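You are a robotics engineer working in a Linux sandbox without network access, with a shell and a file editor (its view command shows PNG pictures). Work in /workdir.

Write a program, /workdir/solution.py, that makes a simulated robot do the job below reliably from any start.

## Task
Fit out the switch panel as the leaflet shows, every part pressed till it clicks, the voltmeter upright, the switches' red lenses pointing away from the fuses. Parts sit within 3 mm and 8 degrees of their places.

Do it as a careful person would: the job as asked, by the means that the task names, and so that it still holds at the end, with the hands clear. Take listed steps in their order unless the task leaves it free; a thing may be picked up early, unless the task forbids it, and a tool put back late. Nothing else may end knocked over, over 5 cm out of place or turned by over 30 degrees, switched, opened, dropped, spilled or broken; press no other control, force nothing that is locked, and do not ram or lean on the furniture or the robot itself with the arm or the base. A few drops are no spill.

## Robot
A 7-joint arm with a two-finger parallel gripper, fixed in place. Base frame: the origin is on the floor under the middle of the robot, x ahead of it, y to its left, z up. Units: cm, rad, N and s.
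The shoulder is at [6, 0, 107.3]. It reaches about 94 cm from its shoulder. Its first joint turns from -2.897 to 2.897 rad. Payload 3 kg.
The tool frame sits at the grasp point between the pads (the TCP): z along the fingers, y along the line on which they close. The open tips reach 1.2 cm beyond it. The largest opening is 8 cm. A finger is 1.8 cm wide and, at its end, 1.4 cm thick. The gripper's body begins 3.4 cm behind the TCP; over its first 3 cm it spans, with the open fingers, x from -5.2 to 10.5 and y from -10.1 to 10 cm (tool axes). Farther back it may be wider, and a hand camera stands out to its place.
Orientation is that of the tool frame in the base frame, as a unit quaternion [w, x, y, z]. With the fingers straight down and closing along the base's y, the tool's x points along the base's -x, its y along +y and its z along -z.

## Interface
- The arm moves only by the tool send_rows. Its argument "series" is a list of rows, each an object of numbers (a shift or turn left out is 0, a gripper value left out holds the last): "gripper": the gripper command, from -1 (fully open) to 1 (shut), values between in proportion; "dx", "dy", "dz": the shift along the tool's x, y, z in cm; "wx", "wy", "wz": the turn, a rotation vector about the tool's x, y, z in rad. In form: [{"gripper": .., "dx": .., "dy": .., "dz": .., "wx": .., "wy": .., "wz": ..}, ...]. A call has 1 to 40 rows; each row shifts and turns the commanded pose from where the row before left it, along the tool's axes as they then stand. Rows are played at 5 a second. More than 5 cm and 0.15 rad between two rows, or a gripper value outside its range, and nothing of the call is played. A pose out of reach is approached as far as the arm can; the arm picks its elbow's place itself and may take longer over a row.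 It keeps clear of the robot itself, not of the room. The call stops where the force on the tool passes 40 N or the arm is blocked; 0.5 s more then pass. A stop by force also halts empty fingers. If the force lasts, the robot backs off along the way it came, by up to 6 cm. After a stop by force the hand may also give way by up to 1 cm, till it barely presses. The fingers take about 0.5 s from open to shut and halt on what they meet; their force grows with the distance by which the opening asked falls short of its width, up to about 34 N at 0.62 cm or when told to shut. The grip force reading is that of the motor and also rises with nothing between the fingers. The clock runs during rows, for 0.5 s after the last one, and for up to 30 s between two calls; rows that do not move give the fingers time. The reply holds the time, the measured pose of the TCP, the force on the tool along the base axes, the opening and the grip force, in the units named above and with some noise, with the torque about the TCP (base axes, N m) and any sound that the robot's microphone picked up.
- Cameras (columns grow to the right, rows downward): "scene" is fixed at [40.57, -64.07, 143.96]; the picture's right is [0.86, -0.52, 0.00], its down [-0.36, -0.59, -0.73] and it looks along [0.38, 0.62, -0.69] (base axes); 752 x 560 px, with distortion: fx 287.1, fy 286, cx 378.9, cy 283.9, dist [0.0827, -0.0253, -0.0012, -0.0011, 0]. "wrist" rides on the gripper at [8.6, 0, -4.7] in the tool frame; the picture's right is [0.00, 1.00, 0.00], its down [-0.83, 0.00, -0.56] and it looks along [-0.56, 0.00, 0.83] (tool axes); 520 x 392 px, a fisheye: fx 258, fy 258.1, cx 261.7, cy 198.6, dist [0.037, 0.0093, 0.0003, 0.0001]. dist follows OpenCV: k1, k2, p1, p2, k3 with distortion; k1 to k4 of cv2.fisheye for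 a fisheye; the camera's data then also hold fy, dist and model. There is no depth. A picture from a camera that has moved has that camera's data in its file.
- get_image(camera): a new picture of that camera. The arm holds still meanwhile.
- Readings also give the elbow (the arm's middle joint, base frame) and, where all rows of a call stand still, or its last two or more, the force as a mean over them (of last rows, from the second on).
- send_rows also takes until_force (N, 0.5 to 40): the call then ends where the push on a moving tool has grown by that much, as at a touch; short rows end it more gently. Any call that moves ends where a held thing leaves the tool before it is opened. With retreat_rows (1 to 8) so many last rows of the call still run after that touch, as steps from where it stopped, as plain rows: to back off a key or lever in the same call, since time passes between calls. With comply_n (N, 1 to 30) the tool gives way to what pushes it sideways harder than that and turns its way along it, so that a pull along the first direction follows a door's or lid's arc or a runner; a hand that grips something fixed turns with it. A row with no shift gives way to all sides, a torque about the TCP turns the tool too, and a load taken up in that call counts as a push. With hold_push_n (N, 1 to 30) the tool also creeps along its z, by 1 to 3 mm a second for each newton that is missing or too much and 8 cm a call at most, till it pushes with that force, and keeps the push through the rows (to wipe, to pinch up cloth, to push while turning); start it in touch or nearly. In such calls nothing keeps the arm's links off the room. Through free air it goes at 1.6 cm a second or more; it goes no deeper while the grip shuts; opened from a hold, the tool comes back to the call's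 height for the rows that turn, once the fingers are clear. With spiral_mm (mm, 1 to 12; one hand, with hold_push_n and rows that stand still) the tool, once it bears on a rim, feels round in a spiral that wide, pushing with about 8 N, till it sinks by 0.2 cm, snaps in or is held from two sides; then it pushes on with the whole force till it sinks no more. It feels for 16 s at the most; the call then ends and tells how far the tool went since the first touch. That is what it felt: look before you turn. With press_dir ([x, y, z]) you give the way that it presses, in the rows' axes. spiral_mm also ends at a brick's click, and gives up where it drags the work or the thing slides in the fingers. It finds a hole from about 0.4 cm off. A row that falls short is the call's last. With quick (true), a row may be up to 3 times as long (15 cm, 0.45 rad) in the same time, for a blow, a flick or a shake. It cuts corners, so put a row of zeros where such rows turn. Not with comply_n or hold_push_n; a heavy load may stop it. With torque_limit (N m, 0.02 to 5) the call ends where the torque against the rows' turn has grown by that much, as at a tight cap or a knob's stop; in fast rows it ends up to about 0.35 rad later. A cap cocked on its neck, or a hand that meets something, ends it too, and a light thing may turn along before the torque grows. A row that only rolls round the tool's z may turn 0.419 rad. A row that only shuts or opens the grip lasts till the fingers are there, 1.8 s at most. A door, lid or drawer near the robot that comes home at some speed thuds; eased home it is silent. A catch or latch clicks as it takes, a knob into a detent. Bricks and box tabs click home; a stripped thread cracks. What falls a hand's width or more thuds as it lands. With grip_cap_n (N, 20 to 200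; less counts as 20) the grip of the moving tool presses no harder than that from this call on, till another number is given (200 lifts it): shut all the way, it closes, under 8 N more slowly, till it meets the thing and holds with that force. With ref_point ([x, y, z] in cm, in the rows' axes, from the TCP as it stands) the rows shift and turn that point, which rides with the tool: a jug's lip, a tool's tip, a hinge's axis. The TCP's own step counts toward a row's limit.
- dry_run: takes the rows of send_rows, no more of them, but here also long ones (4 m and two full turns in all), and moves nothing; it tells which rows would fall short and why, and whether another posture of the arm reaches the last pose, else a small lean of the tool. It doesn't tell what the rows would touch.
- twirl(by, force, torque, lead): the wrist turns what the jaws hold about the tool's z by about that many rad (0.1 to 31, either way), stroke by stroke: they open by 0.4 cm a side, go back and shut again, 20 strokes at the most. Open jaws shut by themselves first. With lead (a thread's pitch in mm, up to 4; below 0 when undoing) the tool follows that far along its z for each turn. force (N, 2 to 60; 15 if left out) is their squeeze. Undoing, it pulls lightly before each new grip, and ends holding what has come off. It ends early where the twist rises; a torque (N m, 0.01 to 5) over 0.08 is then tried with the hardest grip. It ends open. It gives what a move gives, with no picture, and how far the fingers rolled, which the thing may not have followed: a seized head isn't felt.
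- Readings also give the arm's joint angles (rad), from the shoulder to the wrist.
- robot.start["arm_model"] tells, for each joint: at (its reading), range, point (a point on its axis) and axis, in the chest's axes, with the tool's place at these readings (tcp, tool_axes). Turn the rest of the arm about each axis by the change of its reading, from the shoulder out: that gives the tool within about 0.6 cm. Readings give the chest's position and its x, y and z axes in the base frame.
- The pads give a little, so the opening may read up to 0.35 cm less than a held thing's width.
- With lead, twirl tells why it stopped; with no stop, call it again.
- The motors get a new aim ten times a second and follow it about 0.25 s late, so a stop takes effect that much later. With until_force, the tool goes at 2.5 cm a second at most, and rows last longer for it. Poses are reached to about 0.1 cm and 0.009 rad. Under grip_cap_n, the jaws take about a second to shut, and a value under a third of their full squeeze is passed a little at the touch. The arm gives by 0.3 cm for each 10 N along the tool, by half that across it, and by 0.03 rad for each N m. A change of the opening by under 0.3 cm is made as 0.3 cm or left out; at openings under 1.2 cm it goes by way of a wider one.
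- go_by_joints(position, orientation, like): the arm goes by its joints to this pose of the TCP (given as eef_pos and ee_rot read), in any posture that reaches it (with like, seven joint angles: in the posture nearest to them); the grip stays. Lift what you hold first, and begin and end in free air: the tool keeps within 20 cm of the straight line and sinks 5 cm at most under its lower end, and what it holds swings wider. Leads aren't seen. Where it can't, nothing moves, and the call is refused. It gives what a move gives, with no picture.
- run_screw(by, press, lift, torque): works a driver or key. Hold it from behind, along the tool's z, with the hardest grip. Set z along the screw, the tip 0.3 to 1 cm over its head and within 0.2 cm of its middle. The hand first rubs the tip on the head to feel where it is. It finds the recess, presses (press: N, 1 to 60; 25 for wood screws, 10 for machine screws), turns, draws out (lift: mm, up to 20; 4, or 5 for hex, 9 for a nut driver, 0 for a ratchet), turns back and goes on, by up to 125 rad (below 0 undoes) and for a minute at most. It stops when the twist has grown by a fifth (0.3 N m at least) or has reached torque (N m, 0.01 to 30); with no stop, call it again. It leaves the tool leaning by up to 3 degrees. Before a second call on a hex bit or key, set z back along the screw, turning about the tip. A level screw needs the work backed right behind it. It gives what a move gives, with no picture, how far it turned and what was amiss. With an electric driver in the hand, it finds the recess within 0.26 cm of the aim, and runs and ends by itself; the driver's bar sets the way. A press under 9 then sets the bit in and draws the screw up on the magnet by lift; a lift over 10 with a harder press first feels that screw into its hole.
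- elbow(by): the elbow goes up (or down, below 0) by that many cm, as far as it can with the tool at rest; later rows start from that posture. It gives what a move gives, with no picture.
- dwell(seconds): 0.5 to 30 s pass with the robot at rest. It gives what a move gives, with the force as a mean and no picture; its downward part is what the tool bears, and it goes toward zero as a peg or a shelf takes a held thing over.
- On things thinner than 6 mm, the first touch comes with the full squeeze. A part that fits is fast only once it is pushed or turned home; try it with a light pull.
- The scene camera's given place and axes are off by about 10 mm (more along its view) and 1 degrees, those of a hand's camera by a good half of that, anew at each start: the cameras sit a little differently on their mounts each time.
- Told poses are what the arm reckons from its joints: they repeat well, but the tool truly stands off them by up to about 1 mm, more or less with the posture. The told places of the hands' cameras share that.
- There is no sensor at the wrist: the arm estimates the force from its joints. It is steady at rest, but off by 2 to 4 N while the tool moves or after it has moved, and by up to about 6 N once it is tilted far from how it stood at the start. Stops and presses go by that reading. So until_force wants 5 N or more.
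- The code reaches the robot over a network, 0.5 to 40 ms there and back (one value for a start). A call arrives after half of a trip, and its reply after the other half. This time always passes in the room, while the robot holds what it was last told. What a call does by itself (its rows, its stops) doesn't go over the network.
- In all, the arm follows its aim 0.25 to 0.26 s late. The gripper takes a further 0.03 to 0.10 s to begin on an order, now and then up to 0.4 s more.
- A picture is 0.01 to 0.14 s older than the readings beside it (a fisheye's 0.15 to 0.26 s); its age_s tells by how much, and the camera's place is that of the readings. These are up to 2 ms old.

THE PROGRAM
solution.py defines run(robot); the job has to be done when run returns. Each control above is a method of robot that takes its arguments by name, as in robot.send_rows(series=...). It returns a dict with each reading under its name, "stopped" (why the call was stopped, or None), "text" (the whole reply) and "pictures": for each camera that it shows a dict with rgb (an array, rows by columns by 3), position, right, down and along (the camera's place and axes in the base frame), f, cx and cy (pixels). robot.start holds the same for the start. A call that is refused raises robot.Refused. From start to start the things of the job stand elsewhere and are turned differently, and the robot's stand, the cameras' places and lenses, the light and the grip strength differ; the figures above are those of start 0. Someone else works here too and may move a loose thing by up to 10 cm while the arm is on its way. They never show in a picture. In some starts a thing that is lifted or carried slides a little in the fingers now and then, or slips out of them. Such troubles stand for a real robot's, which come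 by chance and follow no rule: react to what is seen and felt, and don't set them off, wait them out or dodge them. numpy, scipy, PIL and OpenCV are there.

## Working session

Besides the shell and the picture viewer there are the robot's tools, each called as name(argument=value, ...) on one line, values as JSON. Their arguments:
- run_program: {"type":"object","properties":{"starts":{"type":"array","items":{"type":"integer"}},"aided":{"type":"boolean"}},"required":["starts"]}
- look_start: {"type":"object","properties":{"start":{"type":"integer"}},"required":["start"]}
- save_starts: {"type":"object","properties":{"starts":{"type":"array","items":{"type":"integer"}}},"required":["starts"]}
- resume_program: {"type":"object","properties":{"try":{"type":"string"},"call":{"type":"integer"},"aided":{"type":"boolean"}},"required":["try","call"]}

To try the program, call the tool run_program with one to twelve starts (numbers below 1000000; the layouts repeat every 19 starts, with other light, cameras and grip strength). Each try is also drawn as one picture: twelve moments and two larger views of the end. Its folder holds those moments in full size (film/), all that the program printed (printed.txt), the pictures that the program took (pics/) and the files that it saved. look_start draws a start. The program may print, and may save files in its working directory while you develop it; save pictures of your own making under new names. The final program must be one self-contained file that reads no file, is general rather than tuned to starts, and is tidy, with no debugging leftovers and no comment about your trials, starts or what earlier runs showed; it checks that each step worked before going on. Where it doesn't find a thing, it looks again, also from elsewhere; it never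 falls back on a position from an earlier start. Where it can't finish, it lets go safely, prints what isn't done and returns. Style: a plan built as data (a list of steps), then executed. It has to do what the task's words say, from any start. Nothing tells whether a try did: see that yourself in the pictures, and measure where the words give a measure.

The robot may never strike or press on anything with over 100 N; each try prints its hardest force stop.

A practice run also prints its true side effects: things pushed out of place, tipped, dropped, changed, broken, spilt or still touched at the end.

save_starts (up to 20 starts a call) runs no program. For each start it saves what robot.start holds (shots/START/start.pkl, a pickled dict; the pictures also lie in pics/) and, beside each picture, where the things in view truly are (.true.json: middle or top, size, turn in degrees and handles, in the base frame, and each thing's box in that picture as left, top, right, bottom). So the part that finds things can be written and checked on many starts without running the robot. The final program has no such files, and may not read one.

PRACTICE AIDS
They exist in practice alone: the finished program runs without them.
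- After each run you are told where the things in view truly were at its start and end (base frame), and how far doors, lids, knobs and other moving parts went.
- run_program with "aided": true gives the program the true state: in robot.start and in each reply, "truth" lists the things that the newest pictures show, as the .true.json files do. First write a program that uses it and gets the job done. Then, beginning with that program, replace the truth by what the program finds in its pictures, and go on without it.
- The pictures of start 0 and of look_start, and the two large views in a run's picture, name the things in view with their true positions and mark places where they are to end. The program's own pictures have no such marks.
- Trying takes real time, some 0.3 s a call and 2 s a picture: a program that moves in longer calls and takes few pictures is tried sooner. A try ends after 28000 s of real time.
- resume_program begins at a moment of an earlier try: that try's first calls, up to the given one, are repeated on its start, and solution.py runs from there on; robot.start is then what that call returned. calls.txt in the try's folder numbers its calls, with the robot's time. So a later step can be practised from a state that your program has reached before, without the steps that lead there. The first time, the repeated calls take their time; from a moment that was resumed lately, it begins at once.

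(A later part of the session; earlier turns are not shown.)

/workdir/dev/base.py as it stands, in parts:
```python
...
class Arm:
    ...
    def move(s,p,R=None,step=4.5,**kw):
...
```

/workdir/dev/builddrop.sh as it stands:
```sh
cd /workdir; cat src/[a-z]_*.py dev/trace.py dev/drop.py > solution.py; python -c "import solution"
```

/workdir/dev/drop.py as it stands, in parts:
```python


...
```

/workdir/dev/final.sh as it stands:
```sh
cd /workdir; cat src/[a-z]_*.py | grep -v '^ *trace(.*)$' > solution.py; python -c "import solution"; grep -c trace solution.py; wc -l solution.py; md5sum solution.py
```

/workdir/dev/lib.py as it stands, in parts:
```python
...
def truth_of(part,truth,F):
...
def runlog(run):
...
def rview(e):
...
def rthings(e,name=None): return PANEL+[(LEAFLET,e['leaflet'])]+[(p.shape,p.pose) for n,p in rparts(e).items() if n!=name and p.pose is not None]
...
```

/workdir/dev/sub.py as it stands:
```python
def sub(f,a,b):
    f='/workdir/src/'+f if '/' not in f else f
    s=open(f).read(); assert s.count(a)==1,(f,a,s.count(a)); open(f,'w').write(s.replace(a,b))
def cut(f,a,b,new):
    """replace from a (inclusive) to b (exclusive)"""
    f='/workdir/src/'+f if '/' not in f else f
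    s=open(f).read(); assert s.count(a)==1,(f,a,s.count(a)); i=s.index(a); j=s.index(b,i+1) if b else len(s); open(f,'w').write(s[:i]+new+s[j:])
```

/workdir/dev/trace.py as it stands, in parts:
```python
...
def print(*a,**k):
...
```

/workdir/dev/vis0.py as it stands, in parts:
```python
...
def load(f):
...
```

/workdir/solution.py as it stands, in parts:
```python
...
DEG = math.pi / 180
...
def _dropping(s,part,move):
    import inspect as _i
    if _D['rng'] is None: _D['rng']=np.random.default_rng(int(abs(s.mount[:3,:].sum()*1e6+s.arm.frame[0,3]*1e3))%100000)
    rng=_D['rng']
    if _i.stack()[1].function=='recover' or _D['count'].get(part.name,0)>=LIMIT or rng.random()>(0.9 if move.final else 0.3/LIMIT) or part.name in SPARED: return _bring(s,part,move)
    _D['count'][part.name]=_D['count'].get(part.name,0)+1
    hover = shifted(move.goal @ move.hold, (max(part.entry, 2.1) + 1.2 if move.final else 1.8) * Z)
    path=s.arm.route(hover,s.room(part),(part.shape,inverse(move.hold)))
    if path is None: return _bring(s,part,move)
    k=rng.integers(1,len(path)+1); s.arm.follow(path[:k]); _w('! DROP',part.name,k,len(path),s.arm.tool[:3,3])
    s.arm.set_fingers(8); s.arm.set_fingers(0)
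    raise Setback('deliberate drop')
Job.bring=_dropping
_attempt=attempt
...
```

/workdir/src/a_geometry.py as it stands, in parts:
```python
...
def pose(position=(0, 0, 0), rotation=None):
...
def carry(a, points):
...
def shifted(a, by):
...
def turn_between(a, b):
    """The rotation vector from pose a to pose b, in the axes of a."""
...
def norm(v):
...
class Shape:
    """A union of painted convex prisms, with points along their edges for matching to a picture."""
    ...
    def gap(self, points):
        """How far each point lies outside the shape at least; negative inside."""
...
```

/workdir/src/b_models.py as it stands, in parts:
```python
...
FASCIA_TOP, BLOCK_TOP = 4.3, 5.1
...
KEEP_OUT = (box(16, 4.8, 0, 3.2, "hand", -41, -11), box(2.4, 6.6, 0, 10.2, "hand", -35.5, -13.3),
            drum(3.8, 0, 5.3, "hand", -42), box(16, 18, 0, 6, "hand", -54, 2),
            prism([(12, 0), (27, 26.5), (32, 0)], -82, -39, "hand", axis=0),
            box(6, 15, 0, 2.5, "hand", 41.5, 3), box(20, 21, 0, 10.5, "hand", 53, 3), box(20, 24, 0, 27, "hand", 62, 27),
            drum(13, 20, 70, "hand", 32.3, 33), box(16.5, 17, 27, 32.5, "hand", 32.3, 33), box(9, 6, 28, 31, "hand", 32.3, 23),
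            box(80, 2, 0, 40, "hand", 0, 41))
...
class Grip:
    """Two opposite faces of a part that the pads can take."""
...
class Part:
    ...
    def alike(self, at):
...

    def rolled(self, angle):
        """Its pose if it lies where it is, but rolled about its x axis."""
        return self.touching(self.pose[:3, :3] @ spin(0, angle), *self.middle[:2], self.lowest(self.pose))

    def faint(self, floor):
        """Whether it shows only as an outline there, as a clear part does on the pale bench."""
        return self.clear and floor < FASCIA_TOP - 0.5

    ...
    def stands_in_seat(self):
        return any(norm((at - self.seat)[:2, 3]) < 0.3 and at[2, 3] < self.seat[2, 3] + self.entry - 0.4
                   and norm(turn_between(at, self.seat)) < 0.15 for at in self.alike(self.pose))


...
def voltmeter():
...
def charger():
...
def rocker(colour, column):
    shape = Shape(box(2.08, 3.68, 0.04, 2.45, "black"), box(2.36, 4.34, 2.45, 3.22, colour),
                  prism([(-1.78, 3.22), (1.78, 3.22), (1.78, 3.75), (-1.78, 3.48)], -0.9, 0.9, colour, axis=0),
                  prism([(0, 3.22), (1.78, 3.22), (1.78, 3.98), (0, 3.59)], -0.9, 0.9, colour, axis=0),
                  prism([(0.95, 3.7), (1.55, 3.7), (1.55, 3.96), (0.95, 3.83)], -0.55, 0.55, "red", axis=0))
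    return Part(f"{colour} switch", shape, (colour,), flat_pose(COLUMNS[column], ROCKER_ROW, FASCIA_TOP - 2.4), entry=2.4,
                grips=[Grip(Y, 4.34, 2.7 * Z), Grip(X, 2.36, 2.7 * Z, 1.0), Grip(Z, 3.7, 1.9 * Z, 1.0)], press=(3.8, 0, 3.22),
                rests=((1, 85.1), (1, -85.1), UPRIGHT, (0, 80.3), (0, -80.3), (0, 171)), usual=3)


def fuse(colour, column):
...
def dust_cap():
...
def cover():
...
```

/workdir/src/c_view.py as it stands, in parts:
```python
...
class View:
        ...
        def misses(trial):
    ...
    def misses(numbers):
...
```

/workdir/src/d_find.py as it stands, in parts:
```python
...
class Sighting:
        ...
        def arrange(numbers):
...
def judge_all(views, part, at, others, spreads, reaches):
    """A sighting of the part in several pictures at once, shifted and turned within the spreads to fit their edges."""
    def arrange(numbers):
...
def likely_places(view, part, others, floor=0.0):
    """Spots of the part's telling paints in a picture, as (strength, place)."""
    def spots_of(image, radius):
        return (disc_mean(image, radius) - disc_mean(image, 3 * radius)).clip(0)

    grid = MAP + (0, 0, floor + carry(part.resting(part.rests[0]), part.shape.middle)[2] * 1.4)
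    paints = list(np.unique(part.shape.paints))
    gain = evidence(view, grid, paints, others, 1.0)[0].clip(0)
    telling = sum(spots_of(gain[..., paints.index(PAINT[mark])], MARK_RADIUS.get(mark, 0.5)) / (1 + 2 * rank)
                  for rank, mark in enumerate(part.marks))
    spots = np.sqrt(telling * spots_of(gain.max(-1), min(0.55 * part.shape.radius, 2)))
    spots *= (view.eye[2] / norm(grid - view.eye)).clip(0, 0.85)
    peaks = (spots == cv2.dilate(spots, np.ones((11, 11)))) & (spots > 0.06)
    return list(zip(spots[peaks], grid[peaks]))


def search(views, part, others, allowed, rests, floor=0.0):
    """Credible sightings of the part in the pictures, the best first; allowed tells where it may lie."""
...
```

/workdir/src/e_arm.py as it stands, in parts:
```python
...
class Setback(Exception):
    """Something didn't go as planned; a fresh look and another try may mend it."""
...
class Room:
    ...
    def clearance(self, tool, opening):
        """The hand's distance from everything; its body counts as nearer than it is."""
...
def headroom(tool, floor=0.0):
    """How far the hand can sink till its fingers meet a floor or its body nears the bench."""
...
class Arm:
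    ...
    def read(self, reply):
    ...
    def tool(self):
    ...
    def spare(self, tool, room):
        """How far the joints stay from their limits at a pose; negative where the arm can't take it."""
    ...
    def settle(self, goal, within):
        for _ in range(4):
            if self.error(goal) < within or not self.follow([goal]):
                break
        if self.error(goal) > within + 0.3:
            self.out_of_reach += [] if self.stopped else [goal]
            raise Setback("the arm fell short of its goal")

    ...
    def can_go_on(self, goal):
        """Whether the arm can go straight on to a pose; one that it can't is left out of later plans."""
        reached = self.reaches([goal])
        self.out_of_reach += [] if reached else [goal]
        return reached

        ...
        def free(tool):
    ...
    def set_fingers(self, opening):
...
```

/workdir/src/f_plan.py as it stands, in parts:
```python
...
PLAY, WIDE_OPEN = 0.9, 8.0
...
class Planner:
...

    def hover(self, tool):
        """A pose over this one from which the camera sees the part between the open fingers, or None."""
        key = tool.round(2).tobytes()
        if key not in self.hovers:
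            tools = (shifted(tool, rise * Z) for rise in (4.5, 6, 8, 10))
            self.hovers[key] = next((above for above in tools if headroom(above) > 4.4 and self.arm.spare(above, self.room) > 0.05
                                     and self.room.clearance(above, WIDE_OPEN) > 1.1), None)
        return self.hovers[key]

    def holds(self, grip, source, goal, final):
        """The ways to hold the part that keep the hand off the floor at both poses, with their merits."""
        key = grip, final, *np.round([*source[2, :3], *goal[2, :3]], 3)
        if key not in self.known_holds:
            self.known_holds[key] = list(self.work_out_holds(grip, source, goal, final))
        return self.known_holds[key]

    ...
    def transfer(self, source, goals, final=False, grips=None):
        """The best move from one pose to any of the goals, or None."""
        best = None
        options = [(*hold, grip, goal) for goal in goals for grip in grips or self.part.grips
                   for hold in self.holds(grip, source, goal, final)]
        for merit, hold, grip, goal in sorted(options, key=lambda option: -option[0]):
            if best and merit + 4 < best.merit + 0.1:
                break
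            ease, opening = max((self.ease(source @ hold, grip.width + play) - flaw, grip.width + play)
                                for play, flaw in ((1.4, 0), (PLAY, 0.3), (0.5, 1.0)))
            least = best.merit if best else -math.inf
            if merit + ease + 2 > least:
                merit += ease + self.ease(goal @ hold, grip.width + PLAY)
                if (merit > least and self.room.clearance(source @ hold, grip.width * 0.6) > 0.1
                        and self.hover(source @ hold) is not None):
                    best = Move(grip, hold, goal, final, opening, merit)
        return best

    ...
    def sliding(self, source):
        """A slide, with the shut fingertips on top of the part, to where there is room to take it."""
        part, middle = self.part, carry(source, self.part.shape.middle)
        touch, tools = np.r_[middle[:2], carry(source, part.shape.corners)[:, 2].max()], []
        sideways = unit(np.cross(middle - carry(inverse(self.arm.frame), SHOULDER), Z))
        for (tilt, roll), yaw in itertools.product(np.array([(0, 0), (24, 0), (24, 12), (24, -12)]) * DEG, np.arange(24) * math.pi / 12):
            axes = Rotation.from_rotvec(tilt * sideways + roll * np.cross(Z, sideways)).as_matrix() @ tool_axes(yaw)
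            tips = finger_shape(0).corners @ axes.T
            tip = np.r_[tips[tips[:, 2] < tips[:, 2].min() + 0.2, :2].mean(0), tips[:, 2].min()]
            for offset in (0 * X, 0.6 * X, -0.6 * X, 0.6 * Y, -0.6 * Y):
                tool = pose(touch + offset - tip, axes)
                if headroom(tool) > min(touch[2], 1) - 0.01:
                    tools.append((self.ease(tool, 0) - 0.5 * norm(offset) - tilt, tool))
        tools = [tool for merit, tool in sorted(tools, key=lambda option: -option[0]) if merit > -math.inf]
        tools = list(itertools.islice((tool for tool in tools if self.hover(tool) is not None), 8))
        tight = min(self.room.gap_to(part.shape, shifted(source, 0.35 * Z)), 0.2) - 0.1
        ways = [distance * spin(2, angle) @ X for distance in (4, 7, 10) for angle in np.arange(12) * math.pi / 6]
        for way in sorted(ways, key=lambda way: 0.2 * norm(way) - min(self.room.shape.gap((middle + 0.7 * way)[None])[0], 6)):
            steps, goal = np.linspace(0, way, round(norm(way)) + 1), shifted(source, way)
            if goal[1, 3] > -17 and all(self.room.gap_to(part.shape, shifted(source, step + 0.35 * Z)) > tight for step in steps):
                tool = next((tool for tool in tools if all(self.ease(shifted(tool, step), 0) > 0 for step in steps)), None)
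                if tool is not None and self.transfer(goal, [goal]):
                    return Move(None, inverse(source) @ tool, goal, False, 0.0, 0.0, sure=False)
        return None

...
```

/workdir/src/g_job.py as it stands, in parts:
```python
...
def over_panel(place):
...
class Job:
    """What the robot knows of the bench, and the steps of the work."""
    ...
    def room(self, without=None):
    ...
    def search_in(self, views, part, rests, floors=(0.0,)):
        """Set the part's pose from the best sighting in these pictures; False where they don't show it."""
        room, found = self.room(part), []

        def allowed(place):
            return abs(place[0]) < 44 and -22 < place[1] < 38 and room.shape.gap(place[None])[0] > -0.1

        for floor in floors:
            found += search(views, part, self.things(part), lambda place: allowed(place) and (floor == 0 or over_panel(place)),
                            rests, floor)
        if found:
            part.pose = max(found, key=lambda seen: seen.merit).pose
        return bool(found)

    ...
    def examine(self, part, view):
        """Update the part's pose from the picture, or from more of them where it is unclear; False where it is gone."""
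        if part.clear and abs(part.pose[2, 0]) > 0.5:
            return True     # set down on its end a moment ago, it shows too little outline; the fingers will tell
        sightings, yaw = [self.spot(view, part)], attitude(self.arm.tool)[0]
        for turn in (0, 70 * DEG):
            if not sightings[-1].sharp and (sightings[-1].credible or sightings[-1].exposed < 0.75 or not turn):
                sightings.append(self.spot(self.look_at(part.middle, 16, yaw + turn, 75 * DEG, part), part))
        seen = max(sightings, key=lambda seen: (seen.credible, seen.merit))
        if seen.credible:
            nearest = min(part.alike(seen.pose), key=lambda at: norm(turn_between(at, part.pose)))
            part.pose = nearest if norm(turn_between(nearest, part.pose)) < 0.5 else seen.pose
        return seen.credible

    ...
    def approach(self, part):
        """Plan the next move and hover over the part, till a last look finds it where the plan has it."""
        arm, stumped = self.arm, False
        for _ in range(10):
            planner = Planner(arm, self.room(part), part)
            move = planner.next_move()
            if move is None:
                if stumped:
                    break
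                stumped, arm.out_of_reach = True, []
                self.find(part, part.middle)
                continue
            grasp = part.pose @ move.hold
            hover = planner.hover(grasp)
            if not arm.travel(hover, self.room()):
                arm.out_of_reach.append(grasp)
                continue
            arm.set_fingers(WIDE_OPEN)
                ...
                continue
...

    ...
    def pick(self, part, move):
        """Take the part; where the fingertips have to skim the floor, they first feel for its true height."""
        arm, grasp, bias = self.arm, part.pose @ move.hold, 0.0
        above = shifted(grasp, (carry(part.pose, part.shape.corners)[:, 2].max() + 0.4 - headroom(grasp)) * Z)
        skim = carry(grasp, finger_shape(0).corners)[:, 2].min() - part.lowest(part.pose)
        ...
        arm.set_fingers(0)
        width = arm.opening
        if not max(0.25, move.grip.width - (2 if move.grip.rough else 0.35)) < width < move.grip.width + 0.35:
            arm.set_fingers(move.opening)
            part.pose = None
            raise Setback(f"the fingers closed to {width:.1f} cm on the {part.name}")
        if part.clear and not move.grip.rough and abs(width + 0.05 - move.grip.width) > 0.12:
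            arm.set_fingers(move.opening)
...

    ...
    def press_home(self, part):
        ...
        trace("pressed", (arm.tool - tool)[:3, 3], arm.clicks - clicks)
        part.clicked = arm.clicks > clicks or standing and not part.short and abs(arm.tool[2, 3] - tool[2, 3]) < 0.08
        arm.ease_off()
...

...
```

```bash
cd /workdir && export OMP_NUM_THREADS=1 OPENBLAS_NUM_THREADS=1 && cat > /tmp/e.py <<'EOF'
exec(open('/workdir/dev/sub.py').read())
sub('b_models.py','''        return any(norm((at - self.seat)[:2, 3]) < 0.3 and at[2, 3] < self.seat[2, 3] + self.entry - 0.4
                   and norm(turn_between(at, self.seat)) < 0.15 for at in self.alike(self.pose))''',
'''        return any(norm((at - self.seat)[:2, 3]) < 0.6 and at[2, 3] < self.seat[2, 3] + self.entry - 0.2
                   and norm(turn_between(at, self.seat)) < 0.35 for at in self.alike(self.pose))''')
sub('b_models.py','floor < FASCIA_TOP - 0.5','floor < FASCIA_TOP / 2')
sub('g_job.py','abs(arm.tool[2, 3] - tool[2, 3]) < 0.08','abs(arm.tool[2, 3] - tool[2, 3]) < 0.25')
sub('g_job.py','''        arm, grasp, bias = self.arm, part.pose @ move.hold, 0.0
''','''        arm, clicks, grasp, bias = self.arm, self.arm.clicks, part.pose @ move.hold, 0.0
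''')
sub('g_job.py','''        width = arm.opening
''','''        width = arm.opening
        if arm.clicks > clicks and norm((part.pose - part.seat)[:3, 3]) < 1.5:
            arm.set_fingers(move.opening)
            part.pose, part.jammed = part.seat, False
            raise Setback(f"the {part.name} clicked under the fingers; a pull would lift the fascia")
''')
sub('d_find.py','''    spots = np.sqrt(telling * spots_of(gain.max(-1), min(0.55 * part.shape.radius, 2)))
''','''    body = spots_of(gain.max(-1), min(0.55 * part.shape.radius, 2))
    spots = np.sqrt((telling + 0.1 * body) * body)
''')
cut('f_plan.py','    def hover(self, tool):','    def holds(','''    def hover(self, tool, source):
        """A pose over this one from which the camera sees the part between the open fingers, or None."""
        key, top = tool.round(2).tobytes(), max(self.part.highest(source) + 0.5, 4.4)
        if key not in self.hovers:
            tools = (shifted(tool, rise * Z) for rise in (4.5, 6, 8, 10))
            self.hovers[key] = next((above for above in tools if headroom(above) > 4.4 and headroom(above, top) > 0
                                     and self.arm.spare(above, self.room) > 0.05 and self.room.clearance(above, WIDE_OPEN) > 1.1), None)
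        return self.hovers[key]

''')
sub('f_plan.py','max(self.part.highest(source) + 0.5, 4.4)','self.part.highest(source)')
sub('f_plan.py','headroom(above, top) > 0\n','headroom(above, top) > 0.5\n')
sub('f_plan.py','self.hover(source @ hold)','self.hover(source @ hold, source)')
sub('f_plan.py','self.hover(tool) is','self.hover(tool, source) is')
sub('f_plan.py','carry(source, part.shape.corners)[:, 2].max()','part.highest(source)')
sub('g_job.py','planner.hover(grasp)','planner.hover(grasp, part.pose)')
sub('g_job.py','carry(part.pose, part.shape.corners)[:, 2].max()','part.highest(part.pose)')
sub('b_models.py','''    def rolled(self''','''    def highest(self, at):
        return carry(at, self.shape.corners)[:, 2].max()

    def rolled(self''')
EOF
python /tmp/e.py; cat > /tmp/b.py <<'EOF'
exec(open('/workdir/dev/lib.py').read())
import multiprocessing as mp
d=glob.glob('/workdir/runs/048_start18')[0]; log=[None]+pickle.load(open(d+'/log.pkl','rb'))
files=sorted(glob.glob(d+'/pics/*.png'),key=lambda f:int(os.path.basename(f).split('_')[0]))[2:]
for e,f in zip(log[1:],files): e['file']=f
def one(k):
    e=log[k]; v=rview(e); p=voltmeter(); t=truth_of(p,e['truth'],e['frame'])
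    f=search([v],p,rthings(e,p.name),lambda q:abs(q[0])<44 and -22<q[1]<38 and not over_panel(q),p.rests,0)
    return k,t and t[0].round(1),[(carry(s.pose,p.shape.middle).round(1),s.pose[2,2].round(1),'c%.2f e%.2f x%.2f'%(s.colour,s.edges,s.exposed)) for s in f[:2]]
cv2.setNumThreads(1)
with mp.Pool(2) as Q:
    for r in Q.map(one,range(46,62)): print(*r)
EOF
python /tmp/b.py
```

```text
46 [-22.7  10.1   1.4] [(array([-22.8,  10.1,   1.4]), np.float64(1.0), 'c0.97 e1.00 x1.00')]
47 [-22.7  10.1   1.4] [(array([-22.8,  10.2,   1.4]), np.float64(1.0), 'c0.96 e1.00 x1.00')]
48 [-20.9   2.1   1.4] [(array([-21. ,   2.1,   1.4]), np.float64(-1.0), 'c0.48 e0.90 x1.00')]
49 [-20.9   2.1   1.4] [(array([-21. ,   2.1,   1.4]), np.float64(-1.0), 'c0.50 e0.77 x1.00')]
50 [-20.9   2.1   1.4] [(array([-21. ,   2.1,   1.4]), np.float64(-1.0), 'c0.41 e0.96 x1.00'), (array([-34.2, -10.9,   1.5]), np.float64(0.1), 'c0.40 e0.42 x0.60')]
51 [-20.9   2.1   1.4] [(array([-21. ,   2.1,   1.4]), np.float64(-1.0), 'c0.49 e0.92 x1.00'), (array([-43.4,   0.2,   1.4]), np.float64(-1.0), 'c0.40 e0.68 x1.00')]
52 [-20.9   2.1   1.4] [(array([-21. ,   2.1,   1.4]), np.float64(-1.0), 'c0.41 e0.98 x1.00'), (array([-41.6,  -0.3,   2.4]), np.float64(0.1), 'c0.27 e0.67 x1.00')]
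53 [-20.9   2.1   1.4] [(array([-21. ,   2.2,   1.4]), np.float64(-1.0), 'c0.07 e1.00 x0.60')]
54 [-20.9   2.1   1.4] [(array([-20.7,   2. ,   1.5]), np.float64(0.1), 'c0.16 e0.97 x0.68')]
55 [-20.9   2.1   1.4] []
56 [-20.9   2.1   1.4] [(array([-21. ,   2.1,   1.4]), np.float64(-1.0), 'c0.44 e0.95 x1.00')]
57 [-20.9   2.1   1.4] [(array([-21. ,   2.2,   1.4]), np.float64(-1.0), 'c0.28 e1.00 x0.96')]
58 [-20.9   2.1   1.4] [(array([-21. ,   2.2,   1.4]), np.float64(-1.0), 'c0.48 e0.90 x1.00')]
59 [-20.9   2.1   1.4] [(array([-21. ,   2.2,   1.4]), np.float64(-1.0), 'c0.37 e0.95 x0.87'), (array([-41.7,  -0.1,   2.4]), np.float64(0.1), 'c0.24 e0.68 x1.00')]
60 [-20.9   2.1   1.4] [(array([-21. ,   2.2,   1.4]), np.float64(-1.0), 'c0.35 e0.98 x1.00')]
61 [-20.9   2.1   1.4] []
```

```bash
cd /workdir && export OMP_NUM_THREADS=1 OPENBLAS_NUM_THREADS=1 && cat > /tmp/e.py <<'EOF'
exec(open('/workdir/dev/sub.py').read())
sub('g_job.py','''        room, found = self.room(part), []

        def allowed(place):
            return abs(place[0]) < 44 and -22 < place[1] < 38 and room.shape.gap(place[None])[0] > -0.1
''','''        known, foreign, found = self.room(part).shape, Shape(*KEEP_OUT), []

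        def allowed(place):
            return abs(place[0]) < 44 and -22 < place[1] < 38 and known.gap(place[None]) > -0.1 and foreign.gap(place[None]) > 1
''')
EOF
python /tmp/e.py; cat > dev/evalsurvey.py <<'EOF'
exec(open('/workdir/dev/lib.py').read())
import multiprocessing as mp
def one(r):
    L=runlog(os.path.basename(r)); k0=next(k for k in range(1,len(L)) if L[k]['leaflet'] is not None); e0=L[k0]
    views=[]; truth=[]
    for k in range(k0-6,k0):
        e=dict(L[k]); e.update(frame=e0['frame'],offset=e0['offset']); views.append(rview(e)); truth+=e['truth'] or []
    job=Job.__new__(Job); job.parts=[charger(), voltmeter(), rocker("white", 2), rocker("green", 1), rocker("yellow", 0),fuse("blue", 2), fuse("red", 1), fuse("orange", 0), dust_cap(), cover()]; job.leaflet=e0['leaflet']
    t0=time.process_time(); out=[]
    for p in job.parts:
        ok=job.search_in(views,p,p.rests[:p.usual]); t=truth_of(p,truth,e0['frame'])
        if not ok: out.append(p.name+' none')
        elif t is not None and norm(p.middle-t[0])>0.7: out.append(p.name+' %.1f'%norm(p.middle-t[0]))
    return os.path.basename(r),'%.0fs'%(time.process_time()-t0),out
cv2.setNumThreads(1)
with mp.Pool(2) as Q:
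    for r in Q.map(one,sorted(sum((glob.glob('/workdir/runs/%s*'%a) for a in sys.argv[1:]),[]))): print(*r)
EOF
python dev/evalsurvey.py 038 039 047
```

```text
038_start16 17s []
038_start8 25s []
039_start0 27s []
039_start10 25s []
039_start11 27s []
039_start12 28s []
039_start13 28s []
039_start14 29s []
039_start2 30s []
039_start4 25s []
039_start5 28s ['orange fuse 0.7']
039_start9 26s []
047_start15 23s ['red fuse 0.8']
047_start17 25s []
047_start18 21s []
047_start3 25s []
```

```bash
cd /workdir && sh dev/builddrop.sh && cat >> solution.py <<'EOF'
LIMIT=1
def attempt(job,step,arguments):
    return _attempt(job,step,arguments)
EOF
sed -i "s/    raise Setback('deliberate drop')/    raise Setback('drop')/" solution.py; python -c "import solution"
```

```text
(no output)
```

run_program(starts=[6,7,10,14,17,16], aided=true)

```text
start 6: the program ran to its end; ended at 1400 s after 1085 calls; force stops 0; side effects: none; picture: runs/049_start6/film.png
truly, at the start (base frame, cm): battery voltmeter middle [3.9, 61.4, 75.4], turned 39.0 degrees; round charger middle [-3.6, 68.4, 75.7], turned -83.0 degrees; yellow rocker switch middle [27.0, 72.6, 75.2], turned 128.0 degrees; green rocker switch middle [46.9, 47.4, 75.2], turned 52.0 degrees; white rocker switch middle [44.4, 57.6, 75.2], turned -157.0 degrees; orange blade fuse middle [20.1, 74.2, 74.3], turned 93.0 degrees; red blade fuse middle [24.7, 50.3, 74.3], turned 177.0 degrees; blue blade fuse middle [2.1, 52.7, 74.3], turned 113.0 degrees; clear fuse cover middle [33.6, 45.6, 75.2], turned 12.0 degrees; black dust cap middle [-3.3, 53.2, 75.0], turned -78.0 degrees
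truly, at the end (base frame, cm): battery voltmeter middle [16.6, 64.7, 77.7], turned 0.0 degrees; yellow rocker switch middle [22.2, 64.4, 77.9], turned 0.0 degrees; green rocker switch middle [26.2, 64.4, 77.9], turned 0.0 degrees; white rocker switch middle [30.2, 64.4, 77.9], turned 0.0 degrees; orange blade fuse middle [22.2, 58.6, 79.4], turned 0.0 degrees; red blade fuse middle [26.2, 58.6, 79.5], turned -1.0 degrees; blue blade fuse middle [30.1, 58.6, 79.5], turned -180.0 degrees; clear fuse cover middle [26.2, 58.6, 79.6], turned 0.0 degrees; black dust cap middle [16.6, 59.5, 79.4], turned -92.0 degrees; switch panel fascia middle [23.0, 62.0, 78.2], turned 0.0 degrees; leaflet middle [22.9, 92.2, 87.3], turned -4.0 degrees; swivel spout middle [-12.5, 48.7, 79.3], turned 0.0 degrees; walnut wedge middle [62.5, 60.7, 75.1], turned 90.0 degrees; walnut wedge middle [62.5, 69.7, 75.1], turned 90.0 degrees
Setback: drop.
Setback: drop.
Setback: drop.
Setback: drop.
Setback: drop.
Setback: drop.
Setback: drop.
Setback: drop.
Setback: drop.
Setback: drop.
The panel is fitted out.
unfitted [] calls 1085 cpu 172

start 7: the program ran to its end; ended at 1510 s after 1153 calls; force stops 0; side effects: none; picture: runs/049_start7/film.png
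truly, at the start (base frame, cm): battery voltmeter middle [69.3, 20.7, 75.4], turned -18.0 degrees; round charger middle [59.6, 19.5, 75.7], turned 105.0 degrees; yellow rocker switch middle [62.5, -23.5, 75.2], turned 133.0 degrees; green rocker switch middle [69.6, -30.7, 75.2], turned 64.0 degrees; white rocker switch middle [69.9, -23.4, 75.2], turned -74.0 degrees; orange blade fuse middle [69.6, 15.2, 74.3], turned 83.0 degrees; red blade fuse middle [64.0, 3.5, 74.4], turned -91.0 degrees; blue blade fuse middle [75.8, 11.2, 74.5], turned -96.0 degrees; clear fuse cover middle [59.4, -11.5, 75.2], turned -103.0 degrees; black dust cap middle [53.7, 0.1, 75.0], turned 166.0 degrees; switch panel fascia middle [72.0, -3.0, 78.2], turned -90.0 degrees; swivel spout middle [58.7, 32.5, 79.3], turned -90.0 degrees
truly, at the end (base frame, cm): battery voltmeter middle [74.7, 3.4, 77.7], turned -90.0 degrees; yellow rocker switch middle [74.4, -2.2, 77.9], turned -90.0 degrees; green rocker switch middle [74.4, -6.2, 77.9], turned -90.0 degrees; white rocker switch middle [74.3, -10.2, 77.9], turned -90.0 degrees; orange blade fuse middle [68.6, -2.2, 79.4], turned -90.0 degrees; red blade fuse middle [68.6, -6.2, 79.5], turned 90.0 degrees; blue blade fuse middle [68.5, -10.2, 79.4], turned 90.0 degrees; clear fuse cover middle [68.6, -6.2, 79.6], turned 90.0 degrees; black dust cap middle [69.5, 3.4, 79.4], turned 164.0 degrees; switch panel fascia middle [72.0, -3.0, 78.2], turned -90.0 degrees; leaflet middle [92.0, -4.8, 87.3], turned -89.0 degrees; swivel spout middle [58.7, 32.5, 79.3], turned -90.0 degrees; walnut wedge middle [70.7, -42.5, 75.1], turned 0.0 degrees; walnut wedge middle [79.7, -42.5, 75.1], turned 0.0 degrees
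Setback: drop.
Setback: drop.
Setback: drop.
Setback: drop.
Setback: drop.
Setback: drop.
Setback: drop.
Setback: the orange fuse doesn't enter its seat.
Setback: drop.
Setback: drop.
The panel is fitted out.
unfitted [] calls 1153 cpu 170

start 10: the program ran to its end; ended at 1118 s after 837 calls; force stops 1, the hardest at 40 N; side effects: none; picture: runs/049_start10/film.png
truly, at the start (base frame, cm): battery voltmeter middle [22.1, 49.9, 75.4], turned -166.0 degrees; round charger middle [39.3, 64.8, 75.7], turned 114.0 degrees; yellow rocker switch middle [54.8, 50.2, 75.2], turned -47.0 degrees; green rocker switch middle [74.5, 36.4, 75.2], turned 93.0 degrees; white rocker switch middle [66.7, 24.1, 75.2], turned -1.0 degrees; orange blade fuse middle [17.4, 53.5, 74.3], turned 173.0 degrees; red blade fuse middle [39.8, 58.2, 74.3], turned 7.0 degrees; blue blade fuse middle [55.3, 24.2, 74.3], turned 60.0 degrees; clear fuse cover middle [29.8, 56.4, 75.2], turned 174.0 degrees; black dust cap middle [19.9, 62.0, 75.0], turned 28.0 degrees; swivel spout middle [11.5, 57.4, 79.3], turned -45.0 degrees; red inlet valve middle [9.2, 62.9, 76.0], turned -45.0 degrees; yellow outlet valve middle [5.7, 66.5, 76.0], turned -45.0 degrees; black riser middle [16.3, 71.4, 76.6], turned -45.0 degrees
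truly, at the end (base frame, cm): battery voltmeter middle [43.3, 48.1, 77.7], turned -45.0 degrees; yellow rocker switch middle [47.1, 43.9, 77.9], turned -45.0 degrees; green rocker switch middle [49.9, 41.1, 77.9], turned -45.0 degrees; white rocker switch middle [52.7, 38.3, 77.9], turned -45.0 degrees; orange blade fuse middle [43.0, 39.8, 79.4], turned -45.0 degrees; red blade fuse middle [45.8, 37.0, 79.4], turned -45.0 degrees; blue blade fuse middle [48.7, 34.1, 79.4], turned -45.0 degrees; clear fuse cover middle [45.8, 37.0, 79.6], turned 135.0 degrees; black dust cap middle [39.6, 44.4, 79.5], turned 26.0 degrees; switch panel fascia middle [46.0, 41.7, 78.2], turned -45.0 degrees; leaflet middle [59.8, 68.3, 87.3], turned -51.0 degrees; swivel spout middle [11.5, 57.4, 79.3], turned -45.0 degrees; walnut wedge middle [73.0, 12.9, 75.1], turned 45.0 degrees; walnut wedge middle [79.3, 19.2, 75.1], turned 45.0 degrees
Setback: drop.
Setback: drop.
Setback: drop.
Setback: drop.
Setback: drop.
Setback: drop.
Setback: drop.
Setback: drop.
Setback: drop.
The panel is fitted out.
unfitted [] calls 837 cpu 147

start 14: the program ran to its end; ended at 1759 s after 1186 calls; force stops 1, the hardest at 40 N; side effects: none; picture: runs/049_start14/film.png
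truly, at the start (base frame, cm): battery voltmeter middle [2.2, 57.6, 75.4], turned 12.0 degrees; round charger middle [-7.6, 58.5, 75.7], turned -8.0 degrees; yellow rocker switch middle [49.6, 58.4, 75.2], turned 100.0 degrees; green rocker switch middle [41.9, 53.8, 75.2], turned -24.0 degrees; white rocker switch middle [40.8, 46.4, 75.2], turned -4.0 degrees; orange blade fuse middle [33.3, 43.7, 74.3], turned 134.0 degrees; red blade fuse middle [11.8, 42.4, 74.3], turned 128.0 degrees; blue blade fuse middle [16.0, 72.8, 74.3], turned 95.0 degrees; clear fuse cover middle [25.8, 72.6, 75.2], turned 15.0 degrees; black dust cap middle [1.3, 49.1, 75.0], turned -151.0 degrees; swivel spout middle [-12.5, 48.7, 79.3], turned 0.0 degrees; switch panel fascia middle [23.0, 62.0, 78.2], turned 0.0 degrees; red inlet valve middle [-18.0, 51.0, 76.0], turned 0.0 degrees
truly, at the end (base frame, cm): battery voltmeter middle [16.6, 64.7, 77.7], turned 0.0 degrees; yellow rocker switch middle [22.2, 64.4, 77.9], turned -1.0 degrees; green rocker switch middle [26.2, 64.4, 77.9], turned 0.0 degrees; white rocker switch middle [30.2, 64.4, 77.9], turned 0.0 degrees; orange blade fuse middle [22.2, 58.6, 79.4], turned -1.0 degrees; red blade fuse middle [26.2, 58.6, 79.4], turned 180.0 degrees; blue blade fuse middle [30.2, 58.6, 79.4], turned 0.0 degrees; clear fuse cover middle [26.2, 58.6, 79.6], turned -1.0 degrees; black dust cap middle [16.6, 59.5, 79.4], turned -74.0 degrees; switch panel fascia middle [23.0, 62.0, 78.2], turned 0.0 degrees; leaflet middle [13.3, 90.0, 87.3], turned 3.0 degrees; swivel spout middle [-12.5, 48.7, 79.3], turned 0.0 degrees; walnut wedge middle [62.5, 60.7, 75.1], turned 90.0 degrees; walnut wedge middle [62.5, 69.7, 75.1], turned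 90.0 degrees
Setback: drop.
Setback: drop.
Setback: drop.
Setback: drop.
Setback: drop.
Setback: drop.
Setback: drop.
Setback: drop.
Setback: drop.
Setback: drop.
The panel is fitted out.
unfitted [] calls 1186 cpu 280

start 17: the program ran to its end; ended at 1482 s after 1101 calls; force stops 2, the hardest at 40 N; side effects: none; picture: runs/049_start17/film.png
truly, at the start (base frame, cm): battery voltmeter middle [28.8, 56.3, 75.4], turned 1.0 degrees; round charger middle [36.4, 25.2, 75.7], turned 73.0 degrees; yellow rocker switch middle [69.2, 35.7, 75.2], turned -128.0 degrees; green rocker switch middle [76.5, 28.1, 75.2], turned 47.0 degrees; white rocker switch middle [49.5, 15.4, 75.2], turned -26.0 degrees; orange blade fuse middle [20.4, 46.4, 74.3], turned 111.0 degrees; red blade fuse middle [43.9, 21.2, 74.3], turned -43.0 degrees; blue blade fuse middle [45.3, 26.0, 74.3], turned 74.0 degrees; clear fuse cover middle [64.7, 16.5, 75.2], turned -97.0 degrees; black dust cap middle [27.4, 44.1, 75.0], turned 92.0 degrees; swivel spout middle [15.0, 53.9, 79.3], turned -45.0 degrees; red inlet valve middle [12.7, 59.4, 76.0], turned -45.0 degrees; yellow outlet valve middle [9.2, 62.9, 76.0], turned -45.0 degrees; black riser middle [19.8, 67.9, 76.6], turned -45.0 degrees
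truly, at the end (base frame, cm): battery voltmeter middle [46.8, 44.6, 77.7], turned -45.0 degrees; yellow rocker switch middle [50.6, 40.4, 77.9], turned -45.0 degrees; green rocker switch middle [53.4, 37.6, 77.9], turned -45.0 degrees; white rocker switch middle [56.2, 34.8, 77.9], turned -45.0 degrees; orange blade fuse middle [46.4, 36.4, 79.4], turned -45.0 degrees; red blade fuse middle [49.3, 33.5, 79.4], turned 136.0 degrees; blue blade fuse middle [52.1, 30.7, 79.4], turned -45.0 degrees; clear fuse cover middle [49.3, 33.5, 79.6], turned 135.0 degrees; black dust cap middle [43.1, 40.9, 79.4], turned 98.0 degrees; switch panel fascia middle [49.4, 38.2, 78.2], turned -45.0 degrees; leaflet middle [68.7, 57.6, 87.3], turned -42.0 degrees; swivel spout middle [15.0, 53.9, 79.3], turned -45.0 degrees; walnut wedge middle [76.5, 9.3, 75.1], turned 45.0 degrees; walnut wedge middle [82.9, 15.7, 75.1], turned 45.0 degrees
Setback: drop.
Setback: drop.
Setback: the voltmeter doesn't click.
Setback: drop.
Setback: drop.
Setback: drop.
Setback: drop.
Setback: drop.
Setback: drop.
Setback: drop.
Setback: drop.
Setback: the fuse cover doesn't enter its seat.
The panel is fitted out.
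unfitted [] calls 1101 cpu 167

start 16: the program ran to its end; ended at 1579 s after 1156 calls; force stops 0; side effects: none; picture: runs/049_start16/film.png
truly, at the start (base frame, cm): battery voltmeter middle [29.0, 45.3, 75.4], turned -59.0 degrees; round charger middle [34.1, 64.8, 75.7], turned -126.0 degrees; yellow rocker switch middle [54.0, 20.5, 75.2], turned 6.0 degrees; green rocker switch middle [60.1, 34.1, 75.2], turned -166.0 degrees; white rocker switch middle [71.9, 53.1, 75.2], turned -13.0 degrees; orange blade fuse middle [19.2, 50.4, 74.3], turned 124.0 degrees; red blade fuse middle [32.9, 28.7, 74.3], turned 56.0 degrees; blue blade fuse middle [26.6, 56.3, 74.3], turned 32.0 degrees; clear fuse cover middle [41.2, 29.9, 75.2], turned 134.0 degrees; black dust cap middle [22.7, 72.1, 75.0], turned -92.0 degrees; switch panel fascia middle [42.4, 45.3, 78.2], turned -45.0 degrees
truly, at the end (base frame, cm): battery voltmeter middle [39.9, 51.7, 77.7], turned -45.0 degrees; yellow rocker switch middle [43.6, 47.5, 77.9], turned -46.0 degrees; green rocker switch middle [46.4, 44.7, 77.9], turned -45.0 degrees; white rocker switch middle [49.3, 41.9, 77.9], turned -45.0 degrees; orange blade fuse middle [39.5, 43.4, 79.4], turned -45.0 degrees; red blade fuse middle [42.3, 40.6, 79.4], turned -45.0 degrees; blue blade fuse middle [45.2, 37.7, 79.4], turned -45.0 degrees; clear fuse cover middle [42.3, 40.6, 79.6], turned 135.0 degrees; black dust cap middle [36.2, 48.0, 79.4], turned -102.0 degrees; switch panel fascia middle [42.5, 45.3, 78.2], turned -45.0 degrees; leaflet middle [52.3, 72.0, 87.3], turned -50.0 degrees; swivel spout middle [7.9, 61.0, 79.3], turned -45.0 degrees; walnut wedge middle [69.4, 16.4, 75.1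], turned 45.0 degrees; walnut wedge middle [75.8, 22.8, 75.1], turned 45.0 degrees
Setback: drop.
Setback: drop.
Setback: drop.
Setback: drop.
Setback: drop.
Setback: drop.
Setback: drop.
Setback: drop.
Setback: drop.
Setback: drop.
Setback: the fuse cover doesn't enter its seat.
The panel is fitted out.
unfitted [] calls 1156 cpu 208
```

```bash
cd /workdir && sh dev/final.sh && cat > /tmp/c.py <<'EOF'
import ast,collections,re
src=open('/workdir/solution.py').read(); t=ast.parse(src)
loads=collections.Counter()
for n in ast.walk(t):
    if isinstance(n,ast.Name) and isinstance(n.ctx,ast.Load): loads[n.id]+=1
    if isinstance(n,ast.Attribute) and isinstance(n.ctx,ast.Load): loads[n.attr]+=1
for n in ast.walk(t):
    if isinstance(n,(ast.FunctionDef,ast.ClassDef)) and not loads[n.name] and not n.name.startswith('__'): print('unused def',n.name)
    if isinstance(n,(ast.Import,ast.ImportFrom)):
        for a in n.names:
            if not loads[a.asname or a.name]: print('unused import',a.name)
    if isinstance(n,ast.Attribute) and isinstance(n.ctx,ast.Store) and not loads[n.attr]: print('unused attr',n.attr)
    if isinstance(n,ast.FunctionDef):
        used={m.id for m in ast.walk(n) if isinstance(m,ast.Name) and isinstance(m.ctx,ast.Load)}
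        for m in ast.walk(n):
            if isinstance(m,ast.Name) and isinstance(m.ctx,ast.Store) and m.id not in used and m.id!='_': print('unused var',n.name,m.id)
        for a in n.args.args:
            if a.arg not in used and a.arg!='self': print('unused arg',n.name,a.arg)
for n in t.body:
    if isinstance(n,ast.Assign):
        for m in ast.walk(n):
            if isinstance(m,ast.Name) and isinstance(m.ctx,ast.Store) and not loads[m.id]: print('unused const',m.id)
import builtins
defined={n.id for n in ast.walk(t) if isinstance(n,ast.Name) and isinstance(n.ctx,ast.Store)}|{n.name for n in ast.walk(t) if isinstance(n,(ast.FunctionDef,ast.ClassDef,ast.ExceptHandler))}|{n.arg for n in ast.walk(t) if isinstance(n,ast.arg)}|{a.asname or a.name for n in ast.walk(t) if isinstance(n,(ast.Import,ast.ImportFrom)) for a in n.names}|set(dir(builtins))
print('undefined',{n.id for n in ast.walk(t) if isinstance(n,ast.Name)}-defined)
L=src.split('\n'); print(sum(len(l)>130 for l in L),sum(len(l)>120 for l in L),max(map(len,L)))
print([l.strip()[:90] for l in L if re.search(r'truth|start \d|trial|debug|open\(',l)])
EOF
python /tmp/c.py; awk 'length>130{print FILENAME": "FNR": "$0}' src/*.py | grep -v 'trace(' | cut -c1-175
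```

```text
0
1680 solution.py
a7ce913deadb990be83867f9385af292  solution.py
unused def run
undefined set()
9 44 137
['def misses(trial):', 'placed = arrange(trial)']
src/b_models.py: 110:                 grips=[Grip(X, 4.88, 2.4 * Z), Grip(Y, 2.96, 2.4 * Z, 0.3), Grip(Z, 2.78, 1.4 * Z, 0.5)], press=(4.0, 90 * DEG, 2.78),
src/b_models.py: 136:                 grips=[Grip(X, 1.82, 1.85 * Z), Grip(Y, 0.5, 1.3 * Z), Grip(Z, 1.92, 0.96 * Z, 0.7, rough=True)], press=(2.2, 0, 1.0),
src/d_find.py: 170:             scores = cv2.matchTemplate(gain, np.float32((paint[..., None] == paints) & np.isfinite(depth)[..., None]), cv2.TM_CCORR)
src/d_find.py: 198:     resting = max((judge_all(views, part, seen.pose, others, (0.5, 0.5, 0.002, 0.002, 0.002, 0.3), (4, 2.5, 2)) for seen in guesses),
src/e_arm.py: 55:         merit = np.where((spare > 0) & (sway < 0.7) & (abs(twist) < 1.75), np.minimum(spare, 0.5) - 0.4 * sway - 0.03 * abs(twist), -9)
src/f_plan.py: 45:                                      and self.arm.spare(above, self.room) > 0.05 and self.room.clearance(above, WIDE_OPEN) > 1.1), None)
src/f_plan.py: 108:         merit = free.clip(None, 6) + 0.4 * airy.clip(None, 12) - 0.08 * norm(grid - self.part.middle) - 0.2 * (abs(far - 64) - 6).clip(0)
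src/f_plan.py: 169:         for (tilt, roll), yaw in itertools.product(np.array([(0, 0), (24, 0), (24, 12), (24, -12)]) * DEG, np.arange(24) * math.pi / 12):
src/g_job.py: 268:         if not part.clear and share > 0.6 and (norm((hold - move.hold)[:3, 3]) > 0.25 or norm(turn_between(hold, move.hold)) > 5 * DEG):
```

```bash
cd /workdir && cat > /tmp/e.py <<'EOF'
exec(open('/workdir/dev/sub.py').read())
sub('b_models.py','Grip(Z, 2.78, 1.4 * Z, 0.5)], press=(4.0, 90 * DEG, 2.78),\n                rests=','Grip(Z, 2.78, 1.4 * Z, 0.5)],\n                press=(4.0, 90 * DEG, 2.78), rests=')
sub('b_models.py','rough=True)], press=(2.2, 0, 1.0),\n                rests=','rough=True)],\n                press=(2.2, 0, 1.0), rests=')
sub('b_models.py','Grip(Z, 3.7, 1.9 * Z, 1.0)], press=(3.8, 0, 3.22),\n                rests=','Grip(Z, 3.7, 1.9 * Z, 1.0)],\n                press=(3.8, 0, 3.22), rests=')
sub('d_find.py','''            scores = cv2.matchTemplate(gain, np.float32((paint[..., None] == paints) & np.isfinite(depth)[..., None]), cv2.TM_CCORR)
''','''            pattern = (paint[..., None] == paints) & np.isfinite(depth)[..., None]
            scores = cv2.matchTemplate(gain, np.float32(pattern), cv2.TM_CCORR)
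''')
sub('d_find.py','''    resting = max((judge_all(views, part, seen.pose, others, (0.5, 0.5, 0.002, 0.002, 0.002, 0.3), (4, 2.5, 2)) for seen in guesses),
                  key=lambda seen: seen.merit)
''','''    resting = max((judge_all(views, part, seen.pose, others, (0.5, 0.5, 0.002, 0.002, 0.002, 0.3), (4, 2.5, 2))
                   for seen in guesses), key=lambda seen: seen.merit)
''')
sub('e_arm.py','''        merit = np.where((spare > 0) & (sway < 0.7) & (abs(twist) < 1.75), np.minimum''','''        usable = (spare > 0) & (sway < 0.7) & (abs(twist) < 1.75)
        merit = np.where(usable, np.minimum''')
sub('e_arm.py','''            self.out_of_reach += [] if self.stopped else [goal]
''','''            if not self.stopped:
                self.out_of_reach.append(goal)
''')
sub('e_arm.py','''        self.out_of_reach += [] if reached else [goal]
''','''        if not reached:
            self.out_of_reach.append(goal)
''')
sub('f_plan.py','''            self.hovers[key] = next((above for above in tools if headroom(above) > 4.4 and headroom(above, top) > 0.5
                                     and self.arm.spare(above, self.room) > 0.05 and self.room.clearance(above, WIDE_OPEN) > 1.1), None)
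''','''            high = (above for above in tools if headroom(above) > 4.4 and headroom(above, top) > 0.5)
            self.hovers[key] = next((above for above in high if self.arm.spare(above, self.room) > 0.05
                                     and self.room.clearance(above, WIDE_OPEN) > 1.1), None)
''')
sub('f_plan.py','''        merit = free.clip(None, 6) + 0.4 * airy.clip(None, 12) - 0.08 * norm(grid - self.part.middle) - 0.2 * (abs(far - 64) - 6).clip(0)
''','''        merit = (free.clip(None, 6) + 0.4 * airy.clip(None, 12)
                 - 0.08 * norm(grid - self.part.middle) - 0.2 * (abs(far - 64) - 6).clip(0))
''')
sub('f_plan.py','''        for (tilt, roll), yaw in itertools.product(np.array([(0, 0), (24, 0), (24, 12), (24, -12)]) * DEG, np.arange(24) * math.pi / 12):
''','''        tilts = np.array([(0, 0), (24, 0), (24, 12), (24, -12)]) * DEG
        for (tilt, roll), yaw in itertools.product(tilts, np.arange(24) * math.pi / 12):
''')
sub('g_job.py','''        if not part.clear and share > 0.6 and (norm((hold - move.hold)[:3, 3]) > 0.25 or norm(turn_between(hold, move.hold)) > 5 * DEG):
''','''        slid = norm((hold - move.hold)[:3, 3]) > 0.25 or norm(turn_between(hold, move.hold)) > 5 * DEG
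        if slid and share > 0.6 and not part.clear:
''')
sub('c_view.py','''        def misses(trial):
            placed = arrange(trial)''','''        def misses(guess):
            placed = arrange(guess)''')
sub('g_job.py','''            return True     # set down on its end a moment ago, it shows too little outline; the fingers will tell''','''            return True     # on its end it shows too little outline; the fingers will tell''')
EOF
python /tmp/e.py; sh dev/final.sh; python /tmp/c.py; cp solution.py dev/final_v1.py
```

```text
0
1688 solution.py
bd4abe71da4552a460de52718d4262d5  solution.py
unused def run
undefined set()
0 34 130
[]
```

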